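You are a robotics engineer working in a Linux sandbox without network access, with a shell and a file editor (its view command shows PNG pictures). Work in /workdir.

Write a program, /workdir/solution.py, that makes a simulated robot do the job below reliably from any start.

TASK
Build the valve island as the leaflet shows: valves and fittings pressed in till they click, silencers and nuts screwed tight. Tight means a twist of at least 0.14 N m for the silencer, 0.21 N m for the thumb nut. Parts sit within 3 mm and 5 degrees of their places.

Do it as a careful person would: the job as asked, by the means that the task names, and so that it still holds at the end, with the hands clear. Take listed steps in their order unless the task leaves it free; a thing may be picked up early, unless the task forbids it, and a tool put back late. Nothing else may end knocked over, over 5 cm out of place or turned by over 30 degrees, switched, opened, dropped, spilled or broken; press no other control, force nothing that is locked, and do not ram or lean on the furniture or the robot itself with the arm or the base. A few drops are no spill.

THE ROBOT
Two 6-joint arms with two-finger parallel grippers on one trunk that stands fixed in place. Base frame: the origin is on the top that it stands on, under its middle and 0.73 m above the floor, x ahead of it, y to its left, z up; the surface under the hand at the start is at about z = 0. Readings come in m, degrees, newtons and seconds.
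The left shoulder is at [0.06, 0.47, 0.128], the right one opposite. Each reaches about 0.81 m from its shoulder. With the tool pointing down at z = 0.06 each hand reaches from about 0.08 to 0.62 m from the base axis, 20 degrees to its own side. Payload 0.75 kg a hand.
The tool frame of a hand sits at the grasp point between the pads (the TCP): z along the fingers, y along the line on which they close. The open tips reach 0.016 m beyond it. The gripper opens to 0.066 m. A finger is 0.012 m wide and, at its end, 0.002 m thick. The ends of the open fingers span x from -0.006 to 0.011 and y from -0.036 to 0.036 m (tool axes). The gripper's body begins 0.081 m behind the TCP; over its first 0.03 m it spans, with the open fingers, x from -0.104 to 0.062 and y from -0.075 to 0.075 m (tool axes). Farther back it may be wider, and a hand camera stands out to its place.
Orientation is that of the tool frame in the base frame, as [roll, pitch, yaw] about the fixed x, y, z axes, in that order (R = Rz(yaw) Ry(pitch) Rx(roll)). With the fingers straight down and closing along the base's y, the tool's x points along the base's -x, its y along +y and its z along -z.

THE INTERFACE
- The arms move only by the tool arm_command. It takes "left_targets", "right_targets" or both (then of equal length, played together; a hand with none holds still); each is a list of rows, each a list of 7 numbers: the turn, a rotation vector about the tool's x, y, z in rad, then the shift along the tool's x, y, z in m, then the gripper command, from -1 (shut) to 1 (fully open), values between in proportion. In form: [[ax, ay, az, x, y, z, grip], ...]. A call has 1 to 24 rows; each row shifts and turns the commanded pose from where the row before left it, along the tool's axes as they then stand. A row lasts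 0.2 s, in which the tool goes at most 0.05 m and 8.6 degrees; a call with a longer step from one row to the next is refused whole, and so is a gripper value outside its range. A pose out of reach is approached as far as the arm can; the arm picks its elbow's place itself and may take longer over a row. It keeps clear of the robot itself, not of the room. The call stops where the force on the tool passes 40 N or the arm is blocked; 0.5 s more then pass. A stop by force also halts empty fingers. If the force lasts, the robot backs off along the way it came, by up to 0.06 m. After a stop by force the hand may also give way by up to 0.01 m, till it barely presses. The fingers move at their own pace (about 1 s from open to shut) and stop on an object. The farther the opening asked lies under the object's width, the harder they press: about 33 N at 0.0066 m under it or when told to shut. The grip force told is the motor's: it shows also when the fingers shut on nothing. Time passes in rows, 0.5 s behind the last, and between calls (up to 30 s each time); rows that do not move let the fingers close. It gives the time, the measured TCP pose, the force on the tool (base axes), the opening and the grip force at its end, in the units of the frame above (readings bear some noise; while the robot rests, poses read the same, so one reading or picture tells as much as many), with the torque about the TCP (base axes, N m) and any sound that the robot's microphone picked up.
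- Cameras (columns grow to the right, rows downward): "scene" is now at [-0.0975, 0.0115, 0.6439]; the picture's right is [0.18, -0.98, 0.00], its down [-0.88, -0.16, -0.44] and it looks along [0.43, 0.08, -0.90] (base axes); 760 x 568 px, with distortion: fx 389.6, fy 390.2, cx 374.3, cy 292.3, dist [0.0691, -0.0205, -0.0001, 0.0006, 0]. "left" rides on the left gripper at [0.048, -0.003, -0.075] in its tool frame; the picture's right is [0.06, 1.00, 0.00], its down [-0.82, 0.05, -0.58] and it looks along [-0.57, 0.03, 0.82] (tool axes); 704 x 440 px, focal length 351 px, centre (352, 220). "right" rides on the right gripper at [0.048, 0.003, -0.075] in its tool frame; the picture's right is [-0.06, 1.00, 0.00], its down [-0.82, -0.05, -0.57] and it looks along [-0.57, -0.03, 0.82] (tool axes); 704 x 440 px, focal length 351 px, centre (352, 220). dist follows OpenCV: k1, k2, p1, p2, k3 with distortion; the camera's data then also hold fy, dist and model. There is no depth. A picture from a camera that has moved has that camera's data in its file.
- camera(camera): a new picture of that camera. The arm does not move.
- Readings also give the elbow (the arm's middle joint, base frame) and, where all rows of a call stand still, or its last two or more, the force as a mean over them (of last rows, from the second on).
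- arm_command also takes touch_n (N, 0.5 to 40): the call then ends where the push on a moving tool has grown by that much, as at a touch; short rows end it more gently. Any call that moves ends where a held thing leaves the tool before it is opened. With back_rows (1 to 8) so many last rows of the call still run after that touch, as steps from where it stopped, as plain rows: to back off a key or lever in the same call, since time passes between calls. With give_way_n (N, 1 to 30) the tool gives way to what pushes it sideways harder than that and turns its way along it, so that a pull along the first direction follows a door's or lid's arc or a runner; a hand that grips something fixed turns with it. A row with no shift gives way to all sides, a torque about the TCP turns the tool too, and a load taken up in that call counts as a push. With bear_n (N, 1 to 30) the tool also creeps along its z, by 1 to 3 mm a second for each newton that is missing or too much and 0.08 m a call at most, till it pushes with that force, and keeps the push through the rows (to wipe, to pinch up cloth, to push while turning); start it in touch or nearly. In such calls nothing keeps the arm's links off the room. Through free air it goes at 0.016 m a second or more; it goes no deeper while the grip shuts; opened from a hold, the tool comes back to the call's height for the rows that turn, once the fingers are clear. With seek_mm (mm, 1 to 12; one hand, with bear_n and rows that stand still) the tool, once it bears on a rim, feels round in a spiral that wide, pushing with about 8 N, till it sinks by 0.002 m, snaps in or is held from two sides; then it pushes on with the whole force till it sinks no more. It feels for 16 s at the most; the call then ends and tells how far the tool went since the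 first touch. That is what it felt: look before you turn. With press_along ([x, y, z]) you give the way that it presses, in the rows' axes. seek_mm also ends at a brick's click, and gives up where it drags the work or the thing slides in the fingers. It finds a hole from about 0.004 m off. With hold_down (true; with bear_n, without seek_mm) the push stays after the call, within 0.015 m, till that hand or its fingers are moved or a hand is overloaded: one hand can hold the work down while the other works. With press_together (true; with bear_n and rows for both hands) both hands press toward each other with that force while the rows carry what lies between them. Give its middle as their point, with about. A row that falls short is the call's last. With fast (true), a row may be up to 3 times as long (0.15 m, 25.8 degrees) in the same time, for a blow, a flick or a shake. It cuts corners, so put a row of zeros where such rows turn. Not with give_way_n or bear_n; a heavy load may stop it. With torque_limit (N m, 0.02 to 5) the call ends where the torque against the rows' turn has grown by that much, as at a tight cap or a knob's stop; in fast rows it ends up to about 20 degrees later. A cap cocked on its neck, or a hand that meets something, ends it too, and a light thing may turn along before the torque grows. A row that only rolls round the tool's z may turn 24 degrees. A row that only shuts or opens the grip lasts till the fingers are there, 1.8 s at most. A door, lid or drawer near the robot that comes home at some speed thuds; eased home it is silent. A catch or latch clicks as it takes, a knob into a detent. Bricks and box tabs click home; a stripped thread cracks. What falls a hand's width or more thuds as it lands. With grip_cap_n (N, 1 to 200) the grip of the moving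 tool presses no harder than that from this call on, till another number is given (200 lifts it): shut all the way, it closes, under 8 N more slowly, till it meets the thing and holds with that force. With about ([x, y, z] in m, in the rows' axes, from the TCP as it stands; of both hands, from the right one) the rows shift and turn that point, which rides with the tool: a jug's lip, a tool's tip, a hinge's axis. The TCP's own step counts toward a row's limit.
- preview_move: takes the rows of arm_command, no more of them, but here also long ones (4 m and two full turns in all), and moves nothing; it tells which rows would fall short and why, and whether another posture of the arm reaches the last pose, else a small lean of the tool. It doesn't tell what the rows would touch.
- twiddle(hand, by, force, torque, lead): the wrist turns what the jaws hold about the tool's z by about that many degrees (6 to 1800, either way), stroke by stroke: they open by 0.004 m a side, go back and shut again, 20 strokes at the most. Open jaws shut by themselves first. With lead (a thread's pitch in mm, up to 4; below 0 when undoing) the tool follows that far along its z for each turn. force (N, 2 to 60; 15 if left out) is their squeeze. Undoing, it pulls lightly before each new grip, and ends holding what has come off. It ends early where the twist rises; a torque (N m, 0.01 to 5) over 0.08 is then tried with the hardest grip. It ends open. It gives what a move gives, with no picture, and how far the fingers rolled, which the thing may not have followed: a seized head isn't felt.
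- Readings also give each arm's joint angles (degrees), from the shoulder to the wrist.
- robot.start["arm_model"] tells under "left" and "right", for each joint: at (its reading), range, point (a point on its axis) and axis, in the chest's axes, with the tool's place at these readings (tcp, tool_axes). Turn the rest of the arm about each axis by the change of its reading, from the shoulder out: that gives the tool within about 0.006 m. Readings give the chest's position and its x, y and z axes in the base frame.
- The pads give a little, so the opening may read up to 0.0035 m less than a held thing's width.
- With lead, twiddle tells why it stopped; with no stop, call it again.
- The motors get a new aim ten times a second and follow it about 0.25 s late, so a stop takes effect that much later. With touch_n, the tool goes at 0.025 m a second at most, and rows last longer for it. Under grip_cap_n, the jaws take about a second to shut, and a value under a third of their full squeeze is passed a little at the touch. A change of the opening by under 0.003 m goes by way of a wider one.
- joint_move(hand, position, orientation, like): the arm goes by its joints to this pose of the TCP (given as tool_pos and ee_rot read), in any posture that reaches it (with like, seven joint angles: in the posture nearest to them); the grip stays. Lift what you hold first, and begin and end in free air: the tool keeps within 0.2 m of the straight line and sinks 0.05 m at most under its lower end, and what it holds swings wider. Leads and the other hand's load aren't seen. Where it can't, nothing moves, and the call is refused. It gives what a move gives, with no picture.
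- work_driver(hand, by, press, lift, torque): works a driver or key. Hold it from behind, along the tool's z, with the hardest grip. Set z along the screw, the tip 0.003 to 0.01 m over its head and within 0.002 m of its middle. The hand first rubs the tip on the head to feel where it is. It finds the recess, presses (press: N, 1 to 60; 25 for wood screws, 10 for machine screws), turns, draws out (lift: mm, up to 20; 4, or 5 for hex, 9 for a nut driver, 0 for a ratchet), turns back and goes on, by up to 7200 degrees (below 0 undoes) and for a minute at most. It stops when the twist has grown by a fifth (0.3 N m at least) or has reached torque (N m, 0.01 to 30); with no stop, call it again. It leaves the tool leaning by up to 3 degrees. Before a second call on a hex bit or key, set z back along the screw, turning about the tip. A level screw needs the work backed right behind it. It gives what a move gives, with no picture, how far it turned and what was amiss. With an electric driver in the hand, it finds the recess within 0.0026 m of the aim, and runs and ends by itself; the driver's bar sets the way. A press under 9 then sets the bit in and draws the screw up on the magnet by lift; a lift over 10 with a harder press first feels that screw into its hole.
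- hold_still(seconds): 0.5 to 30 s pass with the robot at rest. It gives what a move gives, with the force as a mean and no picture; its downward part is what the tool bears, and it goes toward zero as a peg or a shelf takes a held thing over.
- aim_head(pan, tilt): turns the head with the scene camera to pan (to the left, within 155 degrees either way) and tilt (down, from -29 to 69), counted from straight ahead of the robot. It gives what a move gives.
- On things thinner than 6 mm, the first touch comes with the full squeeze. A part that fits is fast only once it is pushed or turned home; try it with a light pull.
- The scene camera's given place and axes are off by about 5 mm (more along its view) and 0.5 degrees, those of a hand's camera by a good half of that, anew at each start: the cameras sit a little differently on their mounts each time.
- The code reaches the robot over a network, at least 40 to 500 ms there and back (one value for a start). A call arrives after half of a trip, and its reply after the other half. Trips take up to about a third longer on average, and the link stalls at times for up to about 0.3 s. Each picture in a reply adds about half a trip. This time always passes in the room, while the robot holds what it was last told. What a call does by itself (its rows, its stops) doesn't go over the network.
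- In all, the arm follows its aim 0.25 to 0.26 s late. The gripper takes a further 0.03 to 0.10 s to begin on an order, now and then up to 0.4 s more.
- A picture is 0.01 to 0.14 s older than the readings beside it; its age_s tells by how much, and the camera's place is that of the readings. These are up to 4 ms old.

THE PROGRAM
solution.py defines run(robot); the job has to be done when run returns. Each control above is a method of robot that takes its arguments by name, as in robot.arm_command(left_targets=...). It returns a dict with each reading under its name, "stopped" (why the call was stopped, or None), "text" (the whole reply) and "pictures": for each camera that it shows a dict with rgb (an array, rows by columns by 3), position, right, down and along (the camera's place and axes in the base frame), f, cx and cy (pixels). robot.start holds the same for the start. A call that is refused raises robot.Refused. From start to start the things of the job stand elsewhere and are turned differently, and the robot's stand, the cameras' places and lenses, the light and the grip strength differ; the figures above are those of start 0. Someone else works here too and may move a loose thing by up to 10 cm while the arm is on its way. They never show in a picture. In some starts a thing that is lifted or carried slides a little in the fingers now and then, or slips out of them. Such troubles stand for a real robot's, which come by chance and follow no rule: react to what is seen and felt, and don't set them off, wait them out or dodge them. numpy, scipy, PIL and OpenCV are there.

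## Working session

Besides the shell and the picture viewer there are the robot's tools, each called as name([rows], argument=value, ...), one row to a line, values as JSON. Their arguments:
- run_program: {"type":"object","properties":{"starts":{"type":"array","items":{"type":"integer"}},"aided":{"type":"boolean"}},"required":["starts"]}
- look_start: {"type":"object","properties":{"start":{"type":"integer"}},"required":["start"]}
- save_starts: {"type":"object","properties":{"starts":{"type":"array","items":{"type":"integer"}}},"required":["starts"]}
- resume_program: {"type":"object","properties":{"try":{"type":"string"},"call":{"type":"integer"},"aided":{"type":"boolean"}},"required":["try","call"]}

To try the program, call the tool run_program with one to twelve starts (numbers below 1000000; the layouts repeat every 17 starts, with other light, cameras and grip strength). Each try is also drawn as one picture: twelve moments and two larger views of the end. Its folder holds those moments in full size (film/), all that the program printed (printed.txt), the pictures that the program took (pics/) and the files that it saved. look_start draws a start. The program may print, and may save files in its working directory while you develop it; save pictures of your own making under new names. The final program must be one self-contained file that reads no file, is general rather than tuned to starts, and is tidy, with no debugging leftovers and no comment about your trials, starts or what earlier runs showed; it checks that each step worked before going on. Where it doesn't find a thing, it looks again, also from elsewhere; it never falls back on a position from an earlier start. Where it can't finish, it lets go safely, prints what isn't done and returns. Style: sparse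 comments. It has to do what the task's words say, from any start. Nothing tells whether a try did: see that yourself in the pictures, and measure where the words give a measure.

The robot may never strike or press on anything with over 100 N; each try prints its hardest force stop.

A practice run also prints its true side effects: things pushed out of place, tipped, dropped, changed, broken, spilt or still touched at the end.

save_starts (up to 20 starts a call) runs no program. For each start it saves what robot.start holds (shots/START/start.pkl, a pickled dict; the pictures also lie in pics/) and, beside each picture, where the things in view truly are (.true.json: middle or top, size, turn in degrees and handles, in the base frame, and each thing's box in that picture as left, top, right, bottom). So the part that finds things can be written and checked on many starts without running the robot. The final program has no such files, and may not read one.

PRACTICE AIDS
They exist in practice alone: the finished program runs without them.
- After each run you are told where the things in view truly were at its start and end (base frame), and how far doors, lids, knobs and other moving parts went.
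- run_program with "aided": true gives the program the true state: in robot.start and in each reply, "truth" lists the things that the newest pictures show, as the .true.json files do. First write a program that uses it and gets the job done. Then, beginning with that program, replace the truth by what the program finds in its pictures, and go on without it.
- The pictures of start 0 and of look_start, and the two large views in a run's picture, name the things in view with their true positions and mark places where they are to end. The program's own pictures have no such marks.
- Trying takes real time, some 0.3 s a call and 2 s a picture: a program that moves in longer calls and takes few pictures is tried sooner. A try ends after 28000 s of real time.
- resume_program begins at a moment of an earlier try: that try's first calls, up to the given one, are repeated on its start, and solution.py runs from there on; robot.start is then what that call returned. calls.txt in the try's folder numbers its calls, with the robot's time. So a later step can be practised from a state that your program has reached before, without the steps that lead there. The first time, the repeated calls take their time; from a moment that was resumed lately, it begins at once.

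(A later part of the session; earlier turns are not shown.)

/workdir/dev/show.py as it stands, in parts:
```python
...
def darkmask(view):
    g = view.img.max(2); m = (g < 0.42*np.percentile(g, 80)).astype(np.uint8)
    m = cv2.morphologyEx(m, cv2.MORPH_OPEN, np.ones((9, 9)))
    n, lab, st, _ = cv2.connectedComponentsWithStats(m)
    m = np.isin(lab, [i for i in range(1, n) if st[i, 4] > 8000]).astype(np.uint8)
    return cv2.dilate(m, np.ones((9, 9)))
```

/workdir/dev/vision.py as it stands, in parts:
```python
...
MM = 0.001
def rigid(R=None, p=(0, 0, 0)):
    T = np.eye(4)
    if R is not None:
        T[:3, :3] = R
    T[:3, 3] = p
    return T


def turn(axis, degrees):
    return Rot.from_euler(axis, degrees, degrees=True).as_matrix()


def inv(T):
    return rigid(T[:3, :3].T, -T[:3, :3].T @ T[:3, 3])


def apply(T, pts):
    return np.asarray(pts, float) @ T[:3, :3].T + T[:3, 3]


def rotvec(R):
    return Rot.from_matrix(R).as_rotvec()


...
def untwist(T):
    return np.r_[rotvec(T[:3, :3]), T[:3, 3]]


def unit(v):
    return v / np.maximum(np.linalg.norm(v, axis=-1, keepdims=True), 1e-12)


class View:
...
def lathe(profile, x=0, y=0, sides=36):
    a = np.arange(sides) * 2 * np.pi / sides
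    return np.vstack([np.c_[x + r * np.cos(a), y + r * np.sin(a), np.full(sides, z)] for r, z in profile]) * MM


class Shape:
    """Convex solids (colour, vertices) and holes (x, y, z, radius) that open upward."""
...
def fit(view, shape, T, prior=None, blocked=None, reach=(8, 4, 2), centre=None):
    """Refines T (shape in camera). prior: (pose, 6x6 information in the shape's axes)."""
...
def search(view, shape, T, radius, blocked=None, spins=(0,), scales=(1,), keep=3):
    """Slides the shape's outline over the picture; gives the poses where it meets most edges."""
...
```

View /workdir/v/a.png

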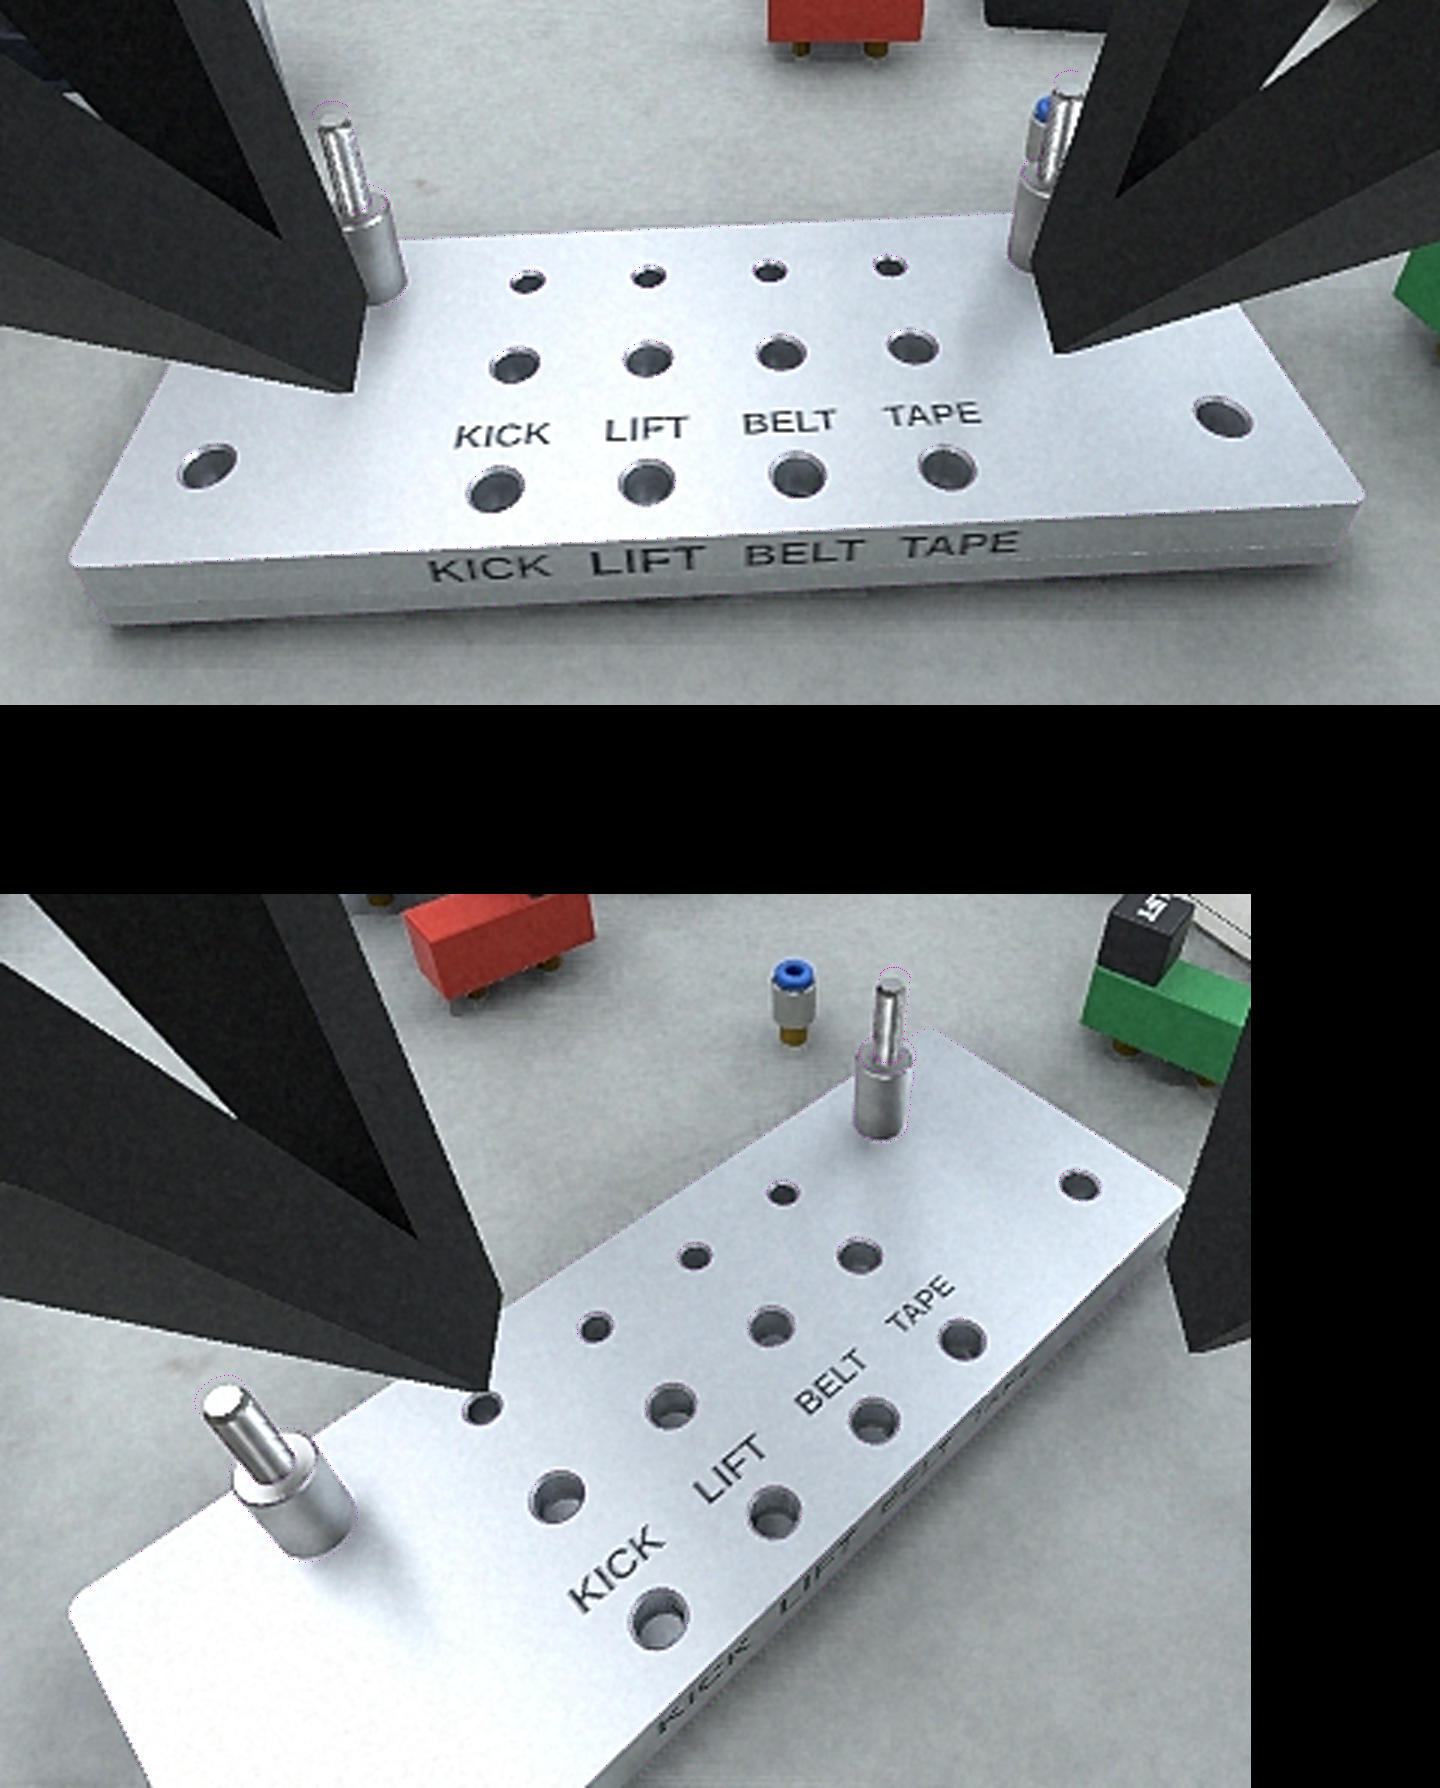

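```bash
cd /workdir; cat > dev/shapefit.py <<'EOF'
from show import *
def tune(build, q, data, steps=(1.0, 0.5, 0.25), names=None, rounds=2):
    """data: list of [view, T, blocked, prior]"""
    q = np.array(q, float)
    def score(q, keep=False):
        S = build(q); tot = 0
        for d in data:
            pr = (d[1], d[3]) if len(d) > 3 else None
            T, s, H = fit(d[0], S, d[1], pr, d[2], reach=(3, 1.5) if keep else (1.5,))
            if keep: d[1] = T
            tot += s
        return tot/len(data)
    for st in steps:
        for _ in range(rounds):
            score(q, True); best = score(q)
            for i in range(len(q)):
                for sg in (1, -1):
                    moved = False
                    while True:
                        q2 = q.copy(); q2[i] += sg*st
                        try: s = score(q2)
                        except Exception: break
                        if s > best + 1e-4: best, q, moved = s, q2, True
                        else: break
                    if moved: break
        print(st, round(best, 4), dict(zip(names.split(), q.tolist())) if names else q, flush=True)
    return q
EOF
cat > dev/m4.py <<'EOF'
import sys; sys.path.insert(0,'dev')
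from shapefit import *
import pickle,time
def man(q):
    H,r1,r2,r3,sx,sy,pr,ph,tr,top,hx,hy=q
    plate=np.vstack([lathe([(4,0),(4,H)],x,y,12) for x in(-hx,hx) for y in(-hy,hy)])
    sol=[('metal',plate)]
    for x in(-sx,sx): sol+=[('metal',lathe([(pr,H),(pr,ph)],x,sy,20)),('metal',lathe([(tr,ph),(tr,top-1),(tr-1,top)],x,sy,16))]
    holes=[(x,y,H,r) for x in(-48,-16,16,48) for y,r in((30,r1),(0,r2),(-36,r2))]+[(x,-26,H,r3) for x in(-112,112)]
    return Shape(sol,holes,3*MM)
q=[22,4.4,5.9,5.9,88,30,7.5,48,4,76,128,46]
S=man(q); D=[]
for st in (9,26,43):
  L = pickle.load(open(f'runs/005_start{st}/log.pkl','rb'))
  out=[]
  for l in L:
    if l['tag']!='man': continue
    v=View(l['pic']); b=darkmask(v)
    T0=inv(v.read)@rigid(turn('z',-90),[.336,.006,0])
    r=max((fit(v,S,T,blocked=b) for T in search(v,S,T0,70,b,(-3,0,3),(.96,1,1.04))),key=lambda r:r[1])
    D.append([v,r[0],b,r[1],st,l]); out.append(round(r[1],2))
  print(out)
data=[d[:3] for d in sorted(D,key=lambda d:-d[3])[:60:4]]
q=tune(man,q,data,names='H r1 r2 r3 sx sy pr ph tr top hx hy',rounds=1)
S=man(q)
R=[]
for v,T,b,s,st,l in D:
    T,s,H=fit(v,S,T,blocked=b)
    R.append(dict(T=T,s=s,H=H,st=st,h=l['h'],r=l['r'],read=v.read))
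pickle.dump(R,open('dev/sweep.pkl','wb'))
EOF
time python3 dev/m4.py
```

```text
[0.77, 0.8, 0.76, 0.74, 0.82, 0.76, 0.78, 0.75, 0.57, 0.83, 0.76, 0.85, 0.8, 0.83, 0.78, 0.75, 0.71, 0.75, 0.77, 0.7, 0.76, 0.78, 0.79, 0.63, 0.63, 0.59, 0.61, 0.51, 0.57, 0.56, 0.59, 0.67, 0.79, 0.79]
[0.76, 0.8, 0.75, 0.75, 0.82, 0.77, 0.76, 0.75, 0.59, 0.83, 0.77, 0.84, 0.81, 0.83, 0.77, 0.75, 0.73, 0.73, 0.76, 0.72, 0.76, 0.79, 0.79, 0.63, 0.64, 0.57, 0.61, 0.49, 0.58, 0.57, 0.61, 0.69, 0.8, 0.79]
[0.76, 0.79, 0.74, 0.71, 0.87, 0.75, 0.75, 0.72, 0.62, 0.8, 0.72, 0.88, 0.87, 0.8, 0.77, 0.76, 0.76, 0.8, 0.8, 0.79, 0.76, 0.86, 0.86, 0.66, 0.69, 0.62, 0.67, 0.6, 0.67, 0.65, 0.65, 0.75, 0.84, 0.85]
1.0 0.8042 {'H': 21.0, 'r1': 4.4, 'r2': 5.9, 'r3': 5.9, 'sx': 88.0, 'sy': 30.0, 'pr': 7.5, 'ph': 48.0, 'tr': 4.0, 'top': 73.0, 'hx': 128.0, 'hy': 46.0}
0.5 0.8203 {'H': 20.0, 'r1': 4.4, 'r2': 5.9, 'r3': 5.9, 'sx': 87.5, 'sy': 30.5, 'pr': 7.5, 'ph': 46.5, 'tr': 3.5, 'top': 73.0, 'hx': 128.0, 'hy': 46.0}
0.25 0.8213 {'H': 19.5, 'r1': 4.4, 'r2': 5.9, 'r3': 5.9, 'sx': 87.5, 'sy': 30.25, 'pr': 7.5, 'ph': 46.75, 'tr': 3.75, 'top': 72.25, 'hx': 128.0, 'hy': 46.0}
real	0m34.794s
user	0m32.962s
sys	0m1.115s
```

```bash
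cd /workdir; cat > dev/kin.py <<'EOF'
import sys; sys.path.insert(0,'dev')
from vision import *
import pickle
J6=[0,1,3,4,5,6]
class Kin:
    def __init__(s,m,chest):
        s.q0=np.radians(np.array(m['at'])[J6]); s.pt=np.array(m['point'])[J6]+chest; s.ax=unit(np.array(m['axis'])[J6])
        s.T0=rigid(Rot.from_matrix(np.array(m['tool_axes']).T).as_matrix(),np.array(m['tcp'])+chest)
    def frames(s,q):
        T=np.eye(4); P=[];A=[];Ts=[]
        for i in range(6):
            P.append(apply(T,s.pt[i])); A.append(T[:3,:3]@s.ax[i])
            R=Rot.from_rotvec(s.ax[i]*(q[i]-s.q0[i])).as_matrix()
            T=T@rigid(R,s.pt[i]-R@s.pt[i])
        return T@s.T0,np.array(P),np.array(A)
def tool(r,h): return rigid(Rot.from_euler('xyz',r[h+'_ee_rot'],degrees=True).as_matrix(),r[h+'_tool_pos'])
EOF
cat > dev/k1.py <<'EOF'
from kin import *
from scipy.optimize import least_squares
np.set_printoptions(precision=2,suppress=True,linewidth=200)
R=pickle.load(open('dev/sweep.pkl','rb'))
s0=pickle.load(open('shots/9/start.pkl','rb'))
W=rigid(turn('z',-90),[.336,.006,0.003])
for st in (9,26,43):
  for h in('right','left'):
    K=Kin(s0['arm_model'][h],np.array(s0['chest position']))
    D=[d for d in R if d['st']==st and d['h']==h]
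    print(st,h, 'cam in tool',untwist(inv(tool(D[0]['r'],h))@D[0]['read'])*[57.3,57.3,57.3,1e3,1e3,1e3])
    for d in D:
        q=np.radians(np.array(d['r'][h+'_joint angles'])[J6]); T,P,A=K.frames(q)
        Tr=tool(d['r'],h); C=inv(Tr)@d['read']
        Tt=W@inv(d['T'])@inv(C)
        Jm=np.vstack([A.T,np.cross(A,T[:3,3]-P).T])
        e=np.r_[rotvec(Tt[:3,:3]@Tr[:3,:3].T),Tt[:3,3]-Tr[:3,3]]
        if st==9 or (st==26 and h=='right'): print(np.degrees(q).round(0),'fk %.1f'%(1e3*np.linalg.norm(T[:3,3]-Tr[:3,3])),'err',np.degrees(e[:3]),1e3*e[3:],'dq',np.degrees(np.linalg.solve(Jm,e)),round(d['s'],2))
EOF
python3 dev/k1.py
```

```text
9 right cam in tool [-26.84 -28.46  90.29  47.43   3.05 -75.37]
[62. 41. 42. -0. 97. 62.] fk 0.3 err [ 3.46  2.1  -2.79] [-4.98  3.04  1.86] dq [-0.67 -2.38  3.94  3.5  -3.62  2.57] 0.78
[ 64.  48.  14.  -0. 118.  64.] fk 0.1 err [ 3.36  1.94 -1.67] [-3.43  4.54  3.55] dq [ -0.66 -10.36  19.88   3.65 -11.67   2.78] 0.81
[62. 41. 42. -0. 97. 62.] fk 0.6 err [ 2.68  2.45 -2.85] [-5.97  1.34 -2.39] dq [-0.64 -2.18  4.4   3.44 -3.42  2.62] 0.76
[ 78.  28.  71. -25.  77.  82.] fk 0.5 err [ 3.42  2.99 -2.81] [-7.25  2.31 -2.19] dq [-0.37 -0.88  1.01  3.34 -1.79  2.92] 0.87
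[ 58.  52.  20.   6. 112.  61.] fk 0.5 err [ 6.4  -0.05 -2.34] [-0.26  7.99 21.05] dq [-0.78 -7.27  9.97  3.33 -8.39  1.81] 0.83
[61. 10. 94.  3. 56. 58.] fk 0.5 err [ 2.94  2.87 -3.95] [-4.6   0.19  0.31] dq [-0.57 -1.12  1.88  3.11 -2.05  2.72] 0.81
[ 70.  52.  20. -11. 112.  66.] fk 0.4 err [ 5.08  1.52 -1.92] [-3.91  6.09  8.33] dq [-0.58 -6.18  9.81  4.17 -7.25  4.08] 0.82
[61. 20. 84. -2. 61. 16.] fk 0.3 err [ 3.71  2.25 -3.93] [-4.71  3.07  3.24] dq [-0.48 -1.33  1.72  3.17 -2.49  2.8 ] 0.77
[ 74. -11. 137. -57.  21.  78.] fk 0.6 err [ 3.29  4.53 -3.31] [-7.2  -2.29 -0.05] dq [ 0.15 -1.18  0.89  3.27 -1.14  3.24] 0.67
[ 59.  19.  85.  -1.  60. -31.] fk 0.6 err [ 4.01  2.23 -3.86] [-4.86  2.18  2.97] dq [-0.58 -1.6   2.26  3.39 -2.95  2.56] 0.85
[ 33.   6. 108.  41.  55. -85.] fk 0.3 err [ 2.94  0.8  -5.22] [ 3.29 -0.28  7.19] dq [-0.81 -1.73  2.1   3.55 -2.82  1.58] 0.78
[ 58.  21.  81.   0.  63. -78.] fk 0.4 err [ 4.03  1.97 -3.84] [-4.66  1.41  2.9 ] dq [-0.59 -1.83  2.71  3.22 -3.22  2.64] 0.85
[  57.   22.   76.   -0.   67. -104.] fk 0.7 err [ 4.03  1.87 -3.62] [-5.    1.23  3.04] dq [-0.55 -2.    2.94  3.07 -3.31  2.73] 0.82
[ 58.  21.  84.  -1.  62. -32.] fk 0.3 err [ 3.95  2.06 -3.85] [-4.63  2.27  3.07] dq [-0.57 -1.6   2.25  3.29 -2.91  2.56] 0.85
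[62. 21. 82. -2. 62. 61.] fk 0.8 err [ 3.68  2.38 -3.8 ] [-4.21  3.53  3.23] dq [-0.53 -1.17  1.49  3.21 -2.38  2.7 ] 0.83
[ 62.  23.  78.  -2.  64. 107.] fk 0.5 err [ 3.74  2.64 -3.58] [-3.3   2.81  3.78] dq [-0.76 -1.23  1.51  3.53 -2.29  2.29] 0.78
[ 62.  25.  73.  -2.  66. 150.] fk 0.4 err [ 3.73  2.44 -3.5 ] [-3.45  2.12  3.37] dq [-0.72 -1.44  1.97  3.33 -2.59  2.43] 0.72
9 left cam in tool [-28.07 -26.42  83.64  47.    -3.24 -74.81]
[61. 36. 50. -0. 94. 61.] fk 0.2 err [1.52 0.42 1.46] [2.23 1.95 3.09] dq [-0.18  1.49 -3.19 -0.35  3.25  1.24] 0.75
[ 63.  41.  26.  -0. 113.  63.] fk 0.2 err [1.58 0.46 1.62] [2.72 1.69 2.75] dq [-0.24  4.26 -8.54 -0.32  5.9   1.24] 0.78
[61. 39. 47. -0. 95. 61.] fk 0.4 err [1.53 0.4  1.46] [2.3  1.88 3.25] dq [-0.18  1.6  -3.46 -0.36  3.4   1.25] 0.72
[ 78.  26.  73. -25.  77.  82.] fk 0.5 err [0.79 0.1  1.82] [3.2  2.34 2.26] dq [-0.35  0.66 -1.53  0.02  2.13  0.65] 0.86
[ 57.  51.  20.   7. 114.  60.] fk 0.6 err [3.18 1.4  1.34] [ 0.47  4.53 -4.66] dq [ -0.14   7.18 -12.96   0.02   9.     2.35] 0.78
[ 57.  53.  17.   7. 115.  60.] fk 0.8 err [1.7  0.56 1.37] [1.76 3.62 2.5 ] dq [ -0.23   7.04 -14.33   0.13   8.84   2.24] 0.79
[ 38.   8. 109.  46.  52.  16.] fk 0.1 err [ 0.7   1.68 -0.06] [-1.2   1.33  2.75] dq [-0.26  0.21 -1.06 -0.88  2.19  1.91] 0.64
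[47. 22. 84. 21. 67. -3.] fk 0.2 err [1.4  0.85 0.82] [-1.72  3.56  2.49] dq [ 0.04 -0.1  -0.58 -0.81  1.81  1.83] 0.63
[ 52. -14. 136.  32.  20. -12.] fk 0.5 err [0.32 1.76 0.02] [-2.63  2.33 -1.71] dq [-0.58 -0.07 -0.06  1.21  1.82 -0.53] 0.66
[ 46.  23.  82.  21.  67. -49.] fk 0.3 err [1.28 0.59 0.79] [-2.17  5.19  2.23] dq [-0.02 -0.53  0.16 -0.85  1.28  1.54] 0.61
[ 32.  -3. 128.  57.  41. -91.] fk 0.3 err [-0.18  1.63 -0.28] [-3.35  2.31 -0.38] dq [-0.63  0.01  0.1  -0.02  1.75  0.43] 0.52
[ 44.  26.  79.  21.  69. -95.] fk 0.3 err [1.3  0.73 0.72] [0.05 6.67 2.1 ] dq [-0.37 -0.33 -0.12 -0.75  1.59  1.17] 0.59
[  44.   27.   73.   20.   73. -119.] fk 0.5 err [1.44 0.92 0.79] [1.7  6.76 1.59] dq [-0.52  0.12 -0.74 -0.68  2.02  1.15] 0.59
[ 46.  25.  81.  21.  68. -50.] fk 0.8 err [1.44 0.6  0.69] [-1.64  5.34  2.21] dq [-0.04 -0.39 -0.07 -0.96  1.5   1.52] 0.59
[49. 24. 81. 20. 68. 44.] fk 0.2 err [1.43 1.3  0.64] [1.05 2.42 2.63] dq [-0.27  0.68 -1.81 -0.44  2.76  1.49] 0.68
[49. 26. 76. 20. 70. 90.] fk 0.7 err [1.3  0.59 0.67] [2.01 2.29 2.27] dq [-0.16  0.53 -1.54 -0.79  2.05  1.44] 0.8
[ 49.  29.  71.  20.  72. 135.] fk 0.7 err [1.34 0.44 0.7 ] [3.19 3.18 2.32] dq [-0.27  0.55 -1.62 -0.89  2.07  1.34] 0.8
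26 right cam in tool [-26.86 -28.58  90.18  47.53   3.44 -75.37]
[62. 40. 42. -0. 97. 62.] fk 0.4 err [ 3.36  2.26 -3.11] [-2.43  2.7  -6.71] dq [-0.96 -2.23  5.31  3.6  -4.99  2.61] 0.76
[ 64.  48.  16.  -0. 116.  63.] fk 0.6 err [ 5.15  1.29 -2.15] [-0.52  5.41  4.26] dq [ -0.99 -13.86  26.4    3.89 -16.57   2.95] 0.81
[62. 41. 43. -0. 96. 62.] fk 0.5 err [ 1.67  3.09 -3.26] [ -5.29  -2.78 -16.71] dq [-0.94 -2.35  7.45  3.53 -5.1   2.71] 0.75
[ 78.  28.  72. -25.  76.  82.] fk 0.3 err [ 3.47  3.16 -3.19] [-1.52  1.31 -9.03] dq [-1.11 -0.49  1.65  3.43 -2.93  2.97] 0.88
[ 58.  55.  15.   6. 114.  61.] fk 0.4 err [ 5.88  0.31 -2.55] [ 2.03  8.5  10.72] dq [ -0.97 -15.66  29.03   2.92 -18.39   0.8 ] 0.83
[60. 10. 93.  4. 56. 57.] fk 0.9 err [ 3.07  3.08 -4.26] [-0.42  3.43 -6.19] dq [-0.93  0.06  1.56  3.51 -2.88  2.45] 0.81
[ 69.  53.  20. -11. 112.  66.] fk 0.3 err [ 4.79  1.75 -2.29] [-0.71  4.34 -1.2 ] dq [ -1.    -8.99  17.26   4.6  -11.47   4.87] 0.79
[61. 21. 85. -1. 61. 15.] fk 0.4 err [ 3.58  2.4  -4.3 ] [-0.78  5.97 -4.27] dq [-0.74  0.01  1.11  3.28 -3.02  2.82] 0.76
[ 73. -10. 137. -56.  20.  77.] fk 0.7 err [ 3.37  4.75 -3.63] [-0.99  2.83 -4.4 ] dq [-0.89  0.68  0.01  2.   -2.3   4.34] 0.68
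[ 59.  19.  86.   0.  60. -32.] fk 0.6 err [ 3.9   2.14 -4.26] [-2.61  6.5  -4.24] dq [-0.45 -0.3   1.69  3.16 -3.6   3.1 ] 0.85
[ 32.   7. 108.  41.  55. -86.] fk 0.6 err [ 2.82  0.93 -5.53] [3.79 6.71 2.59] dq [ 0.09 -0.69  1.66  3.72 -3.81  2.21] 0.78
[ 57.  22.  81.   1.  62. -79.] fk 0.6 err [ 4.04  2.04 -4.23] [-4.4   6.03 -4.39] dq [-0.3  -0.71  2.4   3.14 -4.01  3.31] 0.85
[  57.   22.   77.    0.   67. -104.] fk 0.8 err [ 4.17  1.8  -4.  ] [-5.7   4.9  -4.92] dq [-0.22 -1.32  3.46  2.95 -4.67  3.43] 0.83
[ 58.  21.  84.  -0.  61. -33.] fk 0.4 err [ 3.79  2.07 -4.29] [-2.35  7.04 -4.03] dq [-0.43 -0.15  1.39  3.11 -3.34  3.14] 0.84
[62. 21. 83. -1. 62. 61.] fk 0.1 err [ 3.67  2.65 -4.13] [-0.32  4.49 -4.63] dq [-0.96 -0.21  1.52  3.52 -3.23  2.5 ] 0.81
[ 62.  24.  78.  -2.  64. 106.] fk 0.3 err [ 3.82  2.78 -3.89] [-1.08  2.38 -5.11] dq [-1.08 -0.75  2.47  3.74 -3.73  2.26] 0.77
[ 61.  26.  73.  -1.  66. 150.] fk 0.5 err [ 3.87  2.52 -3.83] [-3.05  1.71 -5.52] dq [-0.82 -1.24  3.4   3.43 -4.3   2.63] 0.74
26 left cam in tool [-28.08 -26.52  83.55  47.18  -3.96 -75.  ]
43 right cam in tool [-26.94 -28.63  90.23  48.06   3.02 -75.1 ]
43 left cam in tool [-28.14 -26.78  83.61  47.42  -3.26 -74.74]
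```

```bash
cd /workdir; cat > dev/armk.py <<'EOF'


class Chain:
    """Waist, shoulder, elbow and a ball wrist; the left arm's rolls count the other way."""
    USED = [0, 1, 3, 4, 5, 6]

    def __init__(self, model, chest):
        pt = np.array(model['point'])[self.USED]
        self.sign = np.array([1, 0, 0, 1, 0, 1]) * (np.sign(model['axis'][0][2]) - 1) + 1
        self.base = pt[1] + chest
        self.upper, self.fore = np.linalg.norm(pt[2] - pt[1]), np.linalg.norm(pt[4] - pt[2])
        self.hand = np.linalg.norm(np.array(model['tcp']) - pt[4])
        q = self.angles(model['at'])
        up = pt[2] - pt[1]
        self.bend = np.arctan2(up[0] * np.cos(q[0]) + up[1] * np.sin(q[0]), up[2]) - q[1]
        self.low, self.high = np.radians(np.array(model['range'])[self.USED]).T

    def angles(self, reading):
        return np.radians(np.array(reading)[self.USED]) * self.sign

    def frames(self, q):
        def rz(a):
            return np.array([[np.cos(a), -np.sin(a), 0], [np.sin(a), np.cos(a), 0], [0, 0, 1]])

        def ry(a):
            return np.array([[np.cos(a), 0, np.sin(a)], [0, 1, 0], [-np.sin(a), 0, np.cos(a)]])

        R1 = rz(q[0])
        elbow = self.base + R1 @ ry(q[1] + self.bend)[:, 2] * self.upper
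        R3 = R1 @ ry(q[1] + q[2])
        wrist = elbow + R3[:, 2] * self.fore
        R4 = R3 @ rz(q[3])
        R = R4 @ ry(q[4]) @ rz(q[5])
        axes = np.array([R1[:, 2], R1[:, 1], R1[:, 1], R3[:, 2], R4[:, 1], R[:, 2]])
        return rigid(R, wrist + R[:, 2] * self.hand), np.array([self.base] * 2 + [elbow] + [wrist] * 3), axes

    def forward(self, q):
        return self.frames(q)[0]

    def jacobian(self, q):
        T, points, axes = self.frames(q)
        return np.vstack([axes.T, np.cross(axes, T[:3, 3] - points).T])

    def inverse(self, T):
        w = T[:3, 3] - T[:3, 2] * self.hand - self.base
        d = np.linalg.norm(w)
        c = (d * d - self.upper ** 2 - self.fore ** 2) / (2 * self.upper * self.fore)
        if abs(c) > 1:
            return None
        knee = np.arccos(c)
        lean = np.arctan2(np.hypot(w[0], w[1]), w[2]) - np.arctan2(self.fore * np.sin(knee), self.upper + self.fore * c)
        q = np.array([np.arctan2(w[1], w[0]), lean - self.bend, knee + self.bend, 0, 0, 0])
        R = self.forward(q)[:3, :3].T @ T[:3, :3]
        q[3:] = np.arctan2(R[1, 2], R[0, 2]), np.arccos(np.clip(R[2, 2], -1, 1)), np.arctan2(R[2, 1], -R[2, 0])
        return q
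EOF
cat dev/vision.py dev/armk.py > solution.py; cat >> solution.py <<'EOF'
import pickle
def tool(r,h): return rigid(Rot.from_euler('xyz',r[h+'_ee_rot'],degrees=True).as_matrix(),r[h+'_tool_pos'])
def down(p,yaw=0,pitch=0): return rigid(turn('z',yaw)@turn('y',180-pitch),p)
def run(robot):
    np.set_printoptions(precision=2,suppress=True,linewidth=200)
    out=open('out.txt','w'); LOG=[]; PICS=[]
    r=robot.start
    K={h:Chain(r['arm_model'][h],np.array(r['chest position'])) for h in('left','right')}
    cmd={h:tool(r,h) for h in K}
    def play(h,Ts,tag=''):
        nonlocal r
        rows=[]
        for T in Ts:
            rows.append(list(untwist(inv(cmd[h])@T))+[1]); cmd[h]=T
        for i in range(0,len(rows),24): r=robot.arm_command(**{h+'_targets':rows[i:i+24]})
        note(h,tag)
    def note(h,tag):
        qc=K[h].inverse(cmd[h]); qm=K[h].angles(r[h+'_joint angles'])
        LOG.append(dict(tag=tag,h=h,qc=qc,qm=qm,r={k:v for k,v in r.items() if k not in('truth','pictures')}))
        print(tag,np.degrees(qm-qc),1e3*(tool(r,h)-cmd[h])[:3,3],r[h+'_wrist_force'],r['stopped'],r['time'],file=out)
    def go(h,T,tag='go',ease=True):
        q0=K[h].inverse(cmd[h]); q1=K[h].inverse(T)
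        n=int(max(np.abs(q1-q0).max()/0.07,np.linalg.norm((T-cmd[h])[:3,3])/0.025))+3
        s=np.arange(1,n+1)/n
        if ease: s=s*s*(3-2*s)
        play(h,[K[h].forward(q0+(q1-q0)*a) for a in s],tag)
    def pic(h,tag):
        c=robot.camera(camera=h); PICS.append(dict(tag=tag,h=h,pic=c['pictures'][h],r={k:v for k,v in r.items() if k not in('truth','pictures')}))
    print(vars(K['left']),file=out)
    go('left',down([.3,.5,.25])); h='right'
    for p in([.3,-.05,.12],[.33,-.35,.12]):
        go(h,down(p,30)); q=K[h].inverse(cmd[h]); print('posture',np.degrees(q),file=out)
        for a in(1.5,-1.5,0,1.5,0):
            play(h,[K[h].forward(q+np.radians(a)*np.array([1,1,-1,1,1,1]))]*2,'step %.1f'%a)
            r=robot.hold_still(seconds=1); note(h,'  wait 1')
        r=robot.hold_still(seconds=5); note(h,'  wait 5')
        B=np.radians([.5,.6,-.8,.5,.5,.8])
        for sg in(1,-1):
          for rep in(1,2):
            play(h,[K[h].forward(q+sg*np.radians(2)*np.array([1,1,-1,1,1,1]))]*3,'off')
            play(h,[K[h].forward(q+B*a) for a in(2,-1.75,1.5,-1.25,1,-.75,.5,0) for _ in range(rep)],'dither%d'%rep)
    for p in([.3,-.03,.13],[.33,.0,.13]):
        for ease in(True,False):
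            for d in([0,0,.06],[0,0,-.03],[-.05,0,0],[.015,-.05,0],[-.03,.02,0]):
                go(h,down(np.add(p,d),0)); go(h,down(p,0),ease=ease)
                pic(h,f'{p} {d} {ease} 0')
                r=robot.hold_still(seconds=1); pic(h,f'{p} {d} {ease} 1')
    pickle.dump((LOG,PICS),open('log.pkl','wb')); out.close()
EOF
```

```text
(no output)
```

run_program(starts=[26], aided=true)

```text
start 26: the program ran to its end; ended at 187 s after 141 calls; force stops 0; side effects: none; picture: runs/006_start26/film.png
truly, at the start (base frame, m): manifold middle [0.336, 0.006, 0.038], turned -90.0 degrees; clamp rail middle [0.3, 0.269, 0.015], turned -96.0 degrees; kick valve middle [0.441, 0.05, 0.03], turned 161.0 degrees; lift valve middle [0.498, 0.272, 0.03], turned 72.0 degrees; belt valve middle [0.311, 0.479, 0.03], turned 72.0 degrees; tape valve middle [0.219, 0.179, 0.03], turned -46.0 degrees; tube fitting middle [0.207, 0.042, 0.016], turned -7.0 degrees; tube fitting middle [0.095, -0.07, 0.016], turned 113.0 degrees; tube fitting middle [0.445, -0.09, 0.016], turned 83.0 degrees; tube fitting middle [0.272, -0.19, 0.016], turned -31.0 degrees; silencer middle [0.322, -0.36, 0.026], turned -151.0 degrees; silencer middle [0.427, -0.171, 0.026], turned 145.0 degrees; thumb nut middle [0.154, 0.009, 0.014], turned 133.0 degrees; thumb nut middle [0.098, -0.003, 0.014], turned 159.0 degrees; valve rack middle [0.39, 0.28, 0.01], turned -90.0 degrees; fittings rack middle [0.39, -0.29, 0.01], turned -90.0 degrees
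truly, at the end (base frame, m): manifold middle [0.336, 0.006, 0.038], turned -90.0 degrees; clamp rail middle [0.3, 0.269, 0.015], turned -96.0 degrees; kick valve middle [0.441, 0.05, 0.03], turned 161.0 degrees; lift valve middle [0.498, 0.272, 0.03], turned 72.0 degrees; belt valve middle [0.311, 0.479, 0.03], turned 72.0 degrees; tape valve middle [0.219, 0.179, 0.03], turned -46.0 degrees; tube fitting middle [0.207, 0.042, 0.016], turned -7.0 degrees; tube fitting middle [0.095, -0.07, 0.016], turned 113.0 degrees; tube fitting middle [0.445, -0.09, 0.016], turned 83.0 degrees; tube fitting middle [0.272, -0.19, 0.016], turned -31.0 degrees; silencer middle [0.322, -0.36, 0.026], turned -151.0 degrees; silencer middle [0.427, -0.171, 0.026], turned 145.0 degrees; thumb nut middle [0.154, 0.009, 0.014], turned 133.0 degrees; thumb nut middle [0.098, -0.003, 0.014], turned 159.0 degrees; valve rack middle [0.39, 0.28, 0.01], turned -90.0 degrees; fittings rack middle [0.39, -0.29, 0.01], turned -90.0 degrees
```

```bash
cd /workdir; head -62 runs/006_start26/out.txt; cat > dev/models.py <<'EOF'
from vision import *
def man(q=(23,4.4,5.9,5.9,88,30,7.5,50,3.75,76,128,46)):
    H,r1,r2,r3,sx,sy,pr,ph,tr,top,hx,hy=q
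    plate=np.vstack([lathe([(4,3),(4,H)],x,y,12) for x in(-hx,hx) for y in(-hy,hy)])
    sol=[('metal',plate)]
    for x in(-sx,sx): sol+=[('metal',lathe([(pr,H),(pr,ph)],x,sy,20)),('metal',lathe([(tr,ph),(tr,top-1),(tr-1,top)],x,sy,16))]
    holes=[(x,y,H,r) for x in(-48,-16,16,48) for y,r in((30,r1),(0,r2),(-36,r2))]+[(x,-26,H,r3) for x in(-112,112)]
    return Shape(sol,holes,3*MM)
EOF
cat > dev/k2.py <<'EOF'
from kin import *
from show import *
from models import *
np.set_printoptions(precision=2,suppress=True,linewidth=200)
LOG,P=pickle.load(open('runs/006_start26/log.pkl','rb'))
S=man(); W=rigid(turn('z',-90),[.336,.006,0])
for l in P:
    v=View(l['pic']); b=darkmask(v)
    T,s,H=max((fit(v,S,T,blocked=b) for T in search(v,S,inv(v.read)@W,70,b,(-3,0,3),(.96,1,1.04))),key=lambda r:r[1])
    Tr=tool(l['r'],'right'); Tt=W@inv(T)@inv(v.read)@Tr
    print(l['tag'].ljust(46),np.degrees(rotvec(Tt[:3,:3]@Tr[:3,:3].T)),1e3*(Tt-Tr)[:3,3],round(s,2))
EOF
python3 dev/k2.py
```

```text
{'sign': array([-1.,  1.,  1., -1.,  1., -1.]), 'base': array([0.06, 0.47, 0.13]), 'upper': np.float64(0.30588512549648433), 'fore': np.float64(0.299921022937706), 'hand': np.float64(0.19974526277236213), 'bend': np.float64(0.1960950168998495), 'low': array([-3.05, -1.82,  0.03, -3.05, -1.83, -3.05]), 'high': array([3.05, 1.22, 3.11, 3.05, 2.2 , 3.05])}
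go [ 0.47  0.57 -0.01 -0.9  -0.16  0.37] [ 1.7 -1.1 -2.4] [4.0, -0.5, 2.3] None 4.0
go [-0.38 -0.26 -0.79 -0.2   0.45  0.42] [ 4.  -0.4  5.7] [0.6, 1.5, 2.3] None 6.2
posture [60.28 26.66 72.89 -0.   80.45 30.28]
step 1.5 [-0.08 -0.36  0.41 -0.4   0.05 -0.08] [ 1.05 -2.5   1.56] [-3.8, -6.4, -0.8] None 7.2
  wait 1 [-0.08 -0.36  0.31 -0.4   0.05 -0.08] [ 1.05 -2.3   1.56] [-2.4, -5.8, -0.4] None 8.8
step -1.5 [ 0.02  0.74  0.01 -0.1  -0.15  0.22] [ 0.59  0.06 -6.17] [4.9, 6.8, 1.1] None 9.8
  wait 1 [ 0.02  0.64  0.01 -0.2  -0.15  0.22] [ 0.59 -0.14 -5.67] [4.3, 7.5, -0.2] None 11.4
step 0.0 [-0.18 -0.66  0.81 -0.3  -0.25 -0.28] [ 1.  -3.7  1.4] [-2.7, -7.2, -0.6] None 12.4
  wait 1 [-0.18 -0.56  0.61 -0.2  -0.05 -0.28] [ 0.7 -3.5  1.2] [-3.7, -7.1, -1.8] None 13.9
step 1.5 [-0.28 -0.56  0.71 -0.3  -0.15 -0.38] [ 1.55 -3.4   1.46] [-2.5, -6.1, -0.5] None 14.9
  wait 1 [-0.28 -0.56  0.61 -0.3  -0.15 -0.38] [ 1.45 -3.3   1.46] [-1.7, -4.5, -1.5] None 16.5
step 0.0 [ 0.22  0.94 -0.69  0.1   0.55  0.22] [-1.4  2.2 -4.4] [2.8, 7.2, 1.3] None 17.5
  wait 1 [ 0.22  0.94 -0.49  0.1   0.25  0.12] [-1.5  2.  -5.3] [2.5, 7.5, 1.0] None 19.1
  wait 5 [ 0.12  0.74 -0.39  0.1   0.25  0.12] [-1.1  1.3 -5. ] [2.4, 5.9, -0.2] None 24.7
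off [ 0.02 -0.46  0.41 -0.6   0.15 -0.38] [ 0.69 -2.63  2.16] [-3.8, -6.9, -1.1] None 25.9
dither1 [-0.08  0.64 -0.19 -0.1   0.45  0.02] [ 0.5 -1.1 -4.6] [0.0, 0.2, -0.9] None 28.1
off [-0.08 -0.46  0.41 -0.5   0.05 -0.28] [ 0.69 -2.23  1.76] [-2.8, -6.6, -2.0] None 29.3
dither2 [ 0.12  0.44 -0.09 -0.1   0.15  0.02] [-0.5  0.2 -3. ] [0.9, 0.3, -1.3] None 33.1
off [ 0.32  1.24 -0.79 -0.1   0.45  0.32] [-1.11  2.53 -6.35] [4.4, 7.3, 0.4] None 34.3
dither1 [ 0.12  0.04 -0.29 -0.2   0.45 -0.08] [-1.   0.2  1.1] [-1.7, -2.7, -0.8] None 36.5
off [ 0.22  1.24 -0.59  0.1   0.35  0.42] [-0.81  2.23 -6.95] [4.1, 8.2, -0.3] None 37.7
dither2 [ 0.22  0.34  0.11 -0.2   0.05  0.32] [-1.5  0.4 -3. ] [2.2, 2.0, -0.1] None 41.5
go [ 0.32  0.21  0.02  0.7  -0.02  0.02] [-1.7  3.8 -1.3] [1.8, 3.1, 0.2] None 45.1
posture [ 23.98  -7.91 120.18   0.    67.72  -6.02]
step 1.5 [-0.48 -0.69  0.82  0.8  -0.12 -0.88] [-3.28 -1.53 -0.06] [-3.9, -1.9, -1.7] None 46.1
  wait 1 [-0.48 -0.69  0.72  0.8  -0.12 -0.88] [-3.08 -1.33  0.14] [-3.5, -2.6, -0.5] None 47.7
step -1.5 [ 0.12  0.41 -0.28  1.    0.18 -0.18] [-1.04  4.08 -0.99] [3.8, 2.2, -0.1] None 48.7
  wait 1 [ 0.12  0.31  0.02  0.9  -0.12 -0.18] [-1.24  3.48 -1.69] [4.0, 2.9, 0.3] None 50.3
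step 0.0 [-0.38 -0.59  0.72  0.6  -0.12 -0.48] [-3.2 -1.3 -0.5] [-3.7, -2.5, -0.8] None 51.3
  wait 1 [-0.38 -0.59  0.72  0.7  -0.12 -0.48] [-3.1 -0.8 -0.3] [-2.5, -1.5, -1.1] None 52.9
step 1.5 [-0.38 -0.49  0.62  0.6  -0.12 -0.58] [-2.88 -1.23 -0.06] [-3.9, -1.4, -1.4] None 53.9
  wait 1 [-0.38 -0.49  0.52  0.6  -0.02 -0.58] [-2.68 -1.03  0.14] [-3.3, -2.3, -1.4] None 55.5
step 0.0 [ 0.12  0.31  0.02  1.   -0.12 -0.28] [-1.2  3.8 -1.2] [3.7, 2.5, 0.8] None 56.5
  wait 1 [ 0.12  0.21  0.02  1.   -0.12 -0.28] [-1.4  3.7 -1.3] [4.1, 3.1, 0.1] None 58.0
  wait 5 [ 0.12  0.11  0.12  1.   -0.12 -0.28] [-2.1  3.1 -1.5] [3.5, 2.5, -0.5] None 63.6
off [-0.38 -0.69  0.82  0.6  -0.22 -0.78] [-3.33 -1.45 -0.42] [-3.6, -2.3, -1.2] None 64.8
dither1 [ 0.02  0.01  0.42  0.8  -0.22 -0.58] [-2.5  1.8 -1.8] [2.0, 1.1, -1.1] None 67.0
off [-0.48 -0.59  0.82  0.4  -0.32 -0.58] [-2.53 -2.25 -1.12] [-3.2, -2.5, -0.5] None 68.2
dither2 [-0.18  0.01  0.32  0.8  -0.12 -0.38] [-1.5  1.1 -1.7] [1.4, -0.5, 0.7] None 72.0
off [ 0.02  0.41 -0.08  1.   -0.22 -0.38] [-0.51  3.85 -1.96] [4.5, 2.2, 0.0] None 73.2
dither1 [-0.08 -0.19  0.42  0.8  -0.12 -0.58] [-2.7  1.1 -1.2] [-2.4, -0.8, -0.3] None 75.4
off [ 0.42  0.31  0.02  0.7  -0.22  0.12] [-1.11  4.25 -1.96] [5.4, 3.1, 0.6] None 76.6
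dither2 [-0.08 -0.19  0.42  0.8  -0.32 -0.48] [-2.3  1.3 -1. ] [0.2, 0.1, 0.9] None 80.4
go [-0.41 -0.54  0.61  0.2  -0.07 -0.51] [ 1.7 -3.1  1.1] [-4.3, -8.1, -3.6] None 84.8
go [-0.41 -0.31 -0.59  0.2   0.29 -0.51] [ 3.3 -0.   5.6] [0.8, 0.3, 2.1] None 86.4
go [-0.41 -0.24 -0.81  0.2   0.34 -0.51] [3.6 1.1 6.5] [0.6, -0.5, 1.6] None 89.7
go [-0.41  0.69  0.61  0.2  -0.21 -0.51] [ 1.2 -3.  -9.9] [0.2, -1.8, -3.0] None 91.1
go [-0.37  0.91 -0.22  0.   -0.09 -0.27] [ 2.9 -0.3 -7. ] [4.8, 7.8, 0.2] None 94.6
go [ 0.39 -0.41  0.41 -0.1   0.09  0.29] [-3.5 -0.3  1.5] [-5.0, -7.3, -1.2] None 96.2
go [ 0.36  1.05 -0.39  0.    0.04  0.36] [-1.7  3.  -6.7] [4.3, 8.0, 0.3] None 99.8
go [-0.41 -0.41  0.51  0.   -0.01 -0.31] [ 2.2 -3.3  0.9] [-4.0, -7.0, -1.3] None 101.6
go [-0.28 -0.36  0.58  0.   -0.22 -0.28] [ 1.7 -2.5  0.2] [-3.7, -8.6, -1.6] None 105.1
go [ 0.29  0.79 -0.39  0.    0.09  0.29] [-1.6  2.4 -5. ] [2.2, 7.3, 1.2] None 106.5
go [ 0.29  0.86  0.51  0.   -0.17  0.29] [ -2.4   1.  -10. ] [-0.7, -1.0, -4.0] None 110.0
go [ 0.29  0.69 -0.49  0.    0.19  0.29] [-1.7  1.8 -3.7] [4.0, 7.3, 1.2] None 111.6
go [ 0.29 -0.34 -0.21  0.    0.04  0.29] [-1.5  1.6  4.1] [0.1, 1.8, 2.6] None 114.9
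go [ 0.19  0.69  0.61  0.   -0.11  0.29] [-2.8 -0.8 -9. ] [-1.0, -1.6, -3.8] None 116.3
go [-0.27  1.11 -0.62  0.    0.21 -0.27] [ 3.   0.6 -6.3] [4.2, 8.0, 0.6] None 119.7
go [ 0.19 -0.61  0.81 -0.1  -0.21  0.29] [-2.8 -1.4  0.9] [-4.7, -7.2, -1.6] None 121.3
go [ 0.36  0.95 -0.29  0.   -0.06  0.26] [-1.5  2.6 -6.4] [3.8, 6.8, 0.6] None 125.0
go [-0.31 -0.41  0.51  0.   -0.01 -0.31] [ 1.4 -3.1  1.3] [-3.6, -8.3, -2.0] None 126.8
[0.3, -0.03, 0.13] [0, 0, 0.06] True 0         [ 3.42  2.21 -3.75] [-2.52  3.84 -6.07] 0.79
[0.3, -0.03, 0.13] [0, 0, 0.06] True 1         [ 3.4   2.16 -3.76] [-2.69  3.9  -6.01] 0.78
[0.3, -0.03, 0.13] [0, 0, -0.03] True 0        [ 3.33  2.2  -3.89] [-2.58  3.67 -6.18] 0.77
[0.3, -0.03, 0.13] [0, 0, -0.03] True 1        [ 3.35  2.2  -3.88] [-2.52  3.69 -6.18] 0.77
[0.3, -0.03, 0.13] [-0.05, 0, 0] True 0        [ 3.38  2.23 -3.8 ] [-2.52  3.58 -5.99] 0.78
[0.3, -0.03, 0.13] [-0.05, 0, 0] True 1        [ 3.36  2.24 -3.81] [-2.5   3.65 -6.04] 0.78
[0.3, -0.03, 0.13] [0.015, -0.05, 0] True 0    [ 3.39  2.2  -3.8 ] [-2.64  3.68 -6.19] 0.78
[0.3, -0.03, 0.13] [0.015, -0.05, 0] True 1    [ 3.38  2.19 -3.81] [-2.63  3.79 -6.13] 0.79
[0.3, -0.03, 0.13] [-0.03, 0.02, 0] True 0     [ 3.35  2.21 -3.82] [-2.67  3.54 -5.99] 0.78
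[0.3, -0.03, 0.13] [-0.03, 0.02, 0] True 1     [ 3.34  2.21 -3.83] [-2.71  3.56 -5.95] 0.78
[0.3, -0.03, 0.13] [0, 0, 0.06] False 0        [ 3.35  2.23 -3.82] [-2.61  3.75 -6.02] 0.78
[0.3, -0.03, 0.13] [0, 0, 0.06] False 1        [ 3.34  2.2  -3.82] [-2.6   3.69 -6.06] 0.78
[0.3, -0.03, 0.13] [0, 0, -0.03] False 0       [ 3.31  2.21 -3.88] [-2.5   3.51 -6.09] 0.77
[0.3, -0.03, 0.13] [0, 0, -0.03] False 1       [ 3.31  2.21 -3.88] [-2.56  3.57 -6.08] 0.78
[0.3, -0.03, 0.13] [-0.05, 0, 0] False 0       [ 3.35  2.23 -3.82] [-2.57  3.83 -6.1 ] 0.78
[0.3, -0.03, 0.13] [-0.05, 0, 0] False 1       [ 3.35  2.22 -3.82] [-2.61  3.85 -6.11] 0.78
[0.3, -0.03, 0.13] [0.015, -0.05, 0] False 0   [ 3.38  2.2  -3.82] [-2.53  3.81 -6.02] 0.79
[0.3, -0.03, 0.13] [0.015, -0.05, 0] False 1   [ 3.41  2.18 -3.82] [-2.54  3.74 -5.97] 0.78
[0.3, -0.03, 0.13] [-0.03, 0.02, 0] False 0    [ 3.34  2.21 -3.83] [-2.57  3.49 -5.86] 0.77
[0.3, -0.03, 0.13] [-0.03, 0.02, 0] False 1    [ 3.34  2.2  -3.84] [-2.54  3.53 -5.85] 0.76
[0.33, 0.0, 0.13] [0, 0, 0.06] True 0          [ 3.38  2.28 -3.45] [-1.96  3.41 -5.67] 0.77
[0.33, 0.0, 0.13] [0, 0, 0.06] True 1          [ 3.39  2.32 -3.47] [-1.88  3.3  -5.65] 0.77
[0.33, 0.0, 0.13] [0, 0, -0.03] True 0         [ 3.32  2.32 -3.5 ] [-2.33  3.16 -5.85] 0.76
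[0.33, 0.0, 0.13] [0, 0, -0.03] True 1         [ 3.37  2.29 -3.48] [-1.93  3.09 -5.74] 0.76
[0.33, 0.0, 0.13] [-0.05, 0, 0] True 0         [ 3.3   2.5  -3.44] [-1.84  3.22 -5.6 ] 0.75
[0.33, 0.0, 0.13] [-0.05, 0, 0] True 1         [ 3.24  2.67 -3.44] [-1.48  3.38 -5.4 ] 0.76
[0.33, 0.0, 0.13] [0.015, -0.05, 0] True 0     [ 3.48  1.98 -3.3 ] [-2.2   3.3  -6.11] 0.78
[0.33, 0.0, 0.13] [0.015, -0.05, 0] True 1     [ 3.51  1.98 -3.29] [-2.18  3.22 -6.09] 0.78
[0.33, 0.0, 0.13] [-0.03, 0.02, 0] True 0      [ 3.38  2.36 -3.44] [-1.69  3.22 -5.57] 0.76
[0.33, 0.0, 0.13] [-0.03, 0.02, 0] True 1      [ 3.38  2.4  -3.43] [-1.56  3.15 -5.5 ] 0.76
[0.33, 0.0, 0.13] [0, 0, 0.06] False 0         [ 3.4   2.34 -3.45] [-1.76  3.27 -5.54] 0.76
[0.33, 0.0, 0.13] [0, 0, 0.06] False 1         [ 3.41  2.36 -3.46] [-1.67  3.25 -5.59] 0.75
[0.33, 0.0, 0.13] [0, 0, -0.03] False 0        [ 3.32  2.36 -3.51] [-1.9   3.09 -5.66] 0.75
[0.33, 0.0, 0.13] [0, 0, -0.03] False 1        [ 3.34  2.36 -3.49] [-1.76  3.1  -5.91] 0.76
[0.33, 0.0, 0.13] [-0.05, 0, 0] False 0        [ 3.35  2.47 -3.41] [-1.69  3.26 -5.67] 0.76
[0.33, 0.0, 0.13] [-0.05, 0, 0] False 1        [ 3.38  2.43 -3.42] [-1.7   3.17 -5.66] 0.77
[0.33, 0.0, 0.13] [0.015, -0.05, 0] False 0    [ 3.46  1.98 -3.31] [-2.44  3.26 -6.02] 0.79
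[0.33, 0.0, 0.13] [0.015, -0.05, 0] False 1    [ 3.51  1.99 -3.31] [-2.38  3.03 -6.06] 0.78
[0.33, 0.0, 0.13] [-0.03, 0.02, 0] False 0     [ 3.44  2.29 -3.41] [-1.75  3.23 -5.46] 0.77
[0.33, 0.0, 0.13] [-0.03, 0.02, 0] False 1     [ 3.43  2.32 -3.41] [-1.7   3.12 -5.57] 0.76
```

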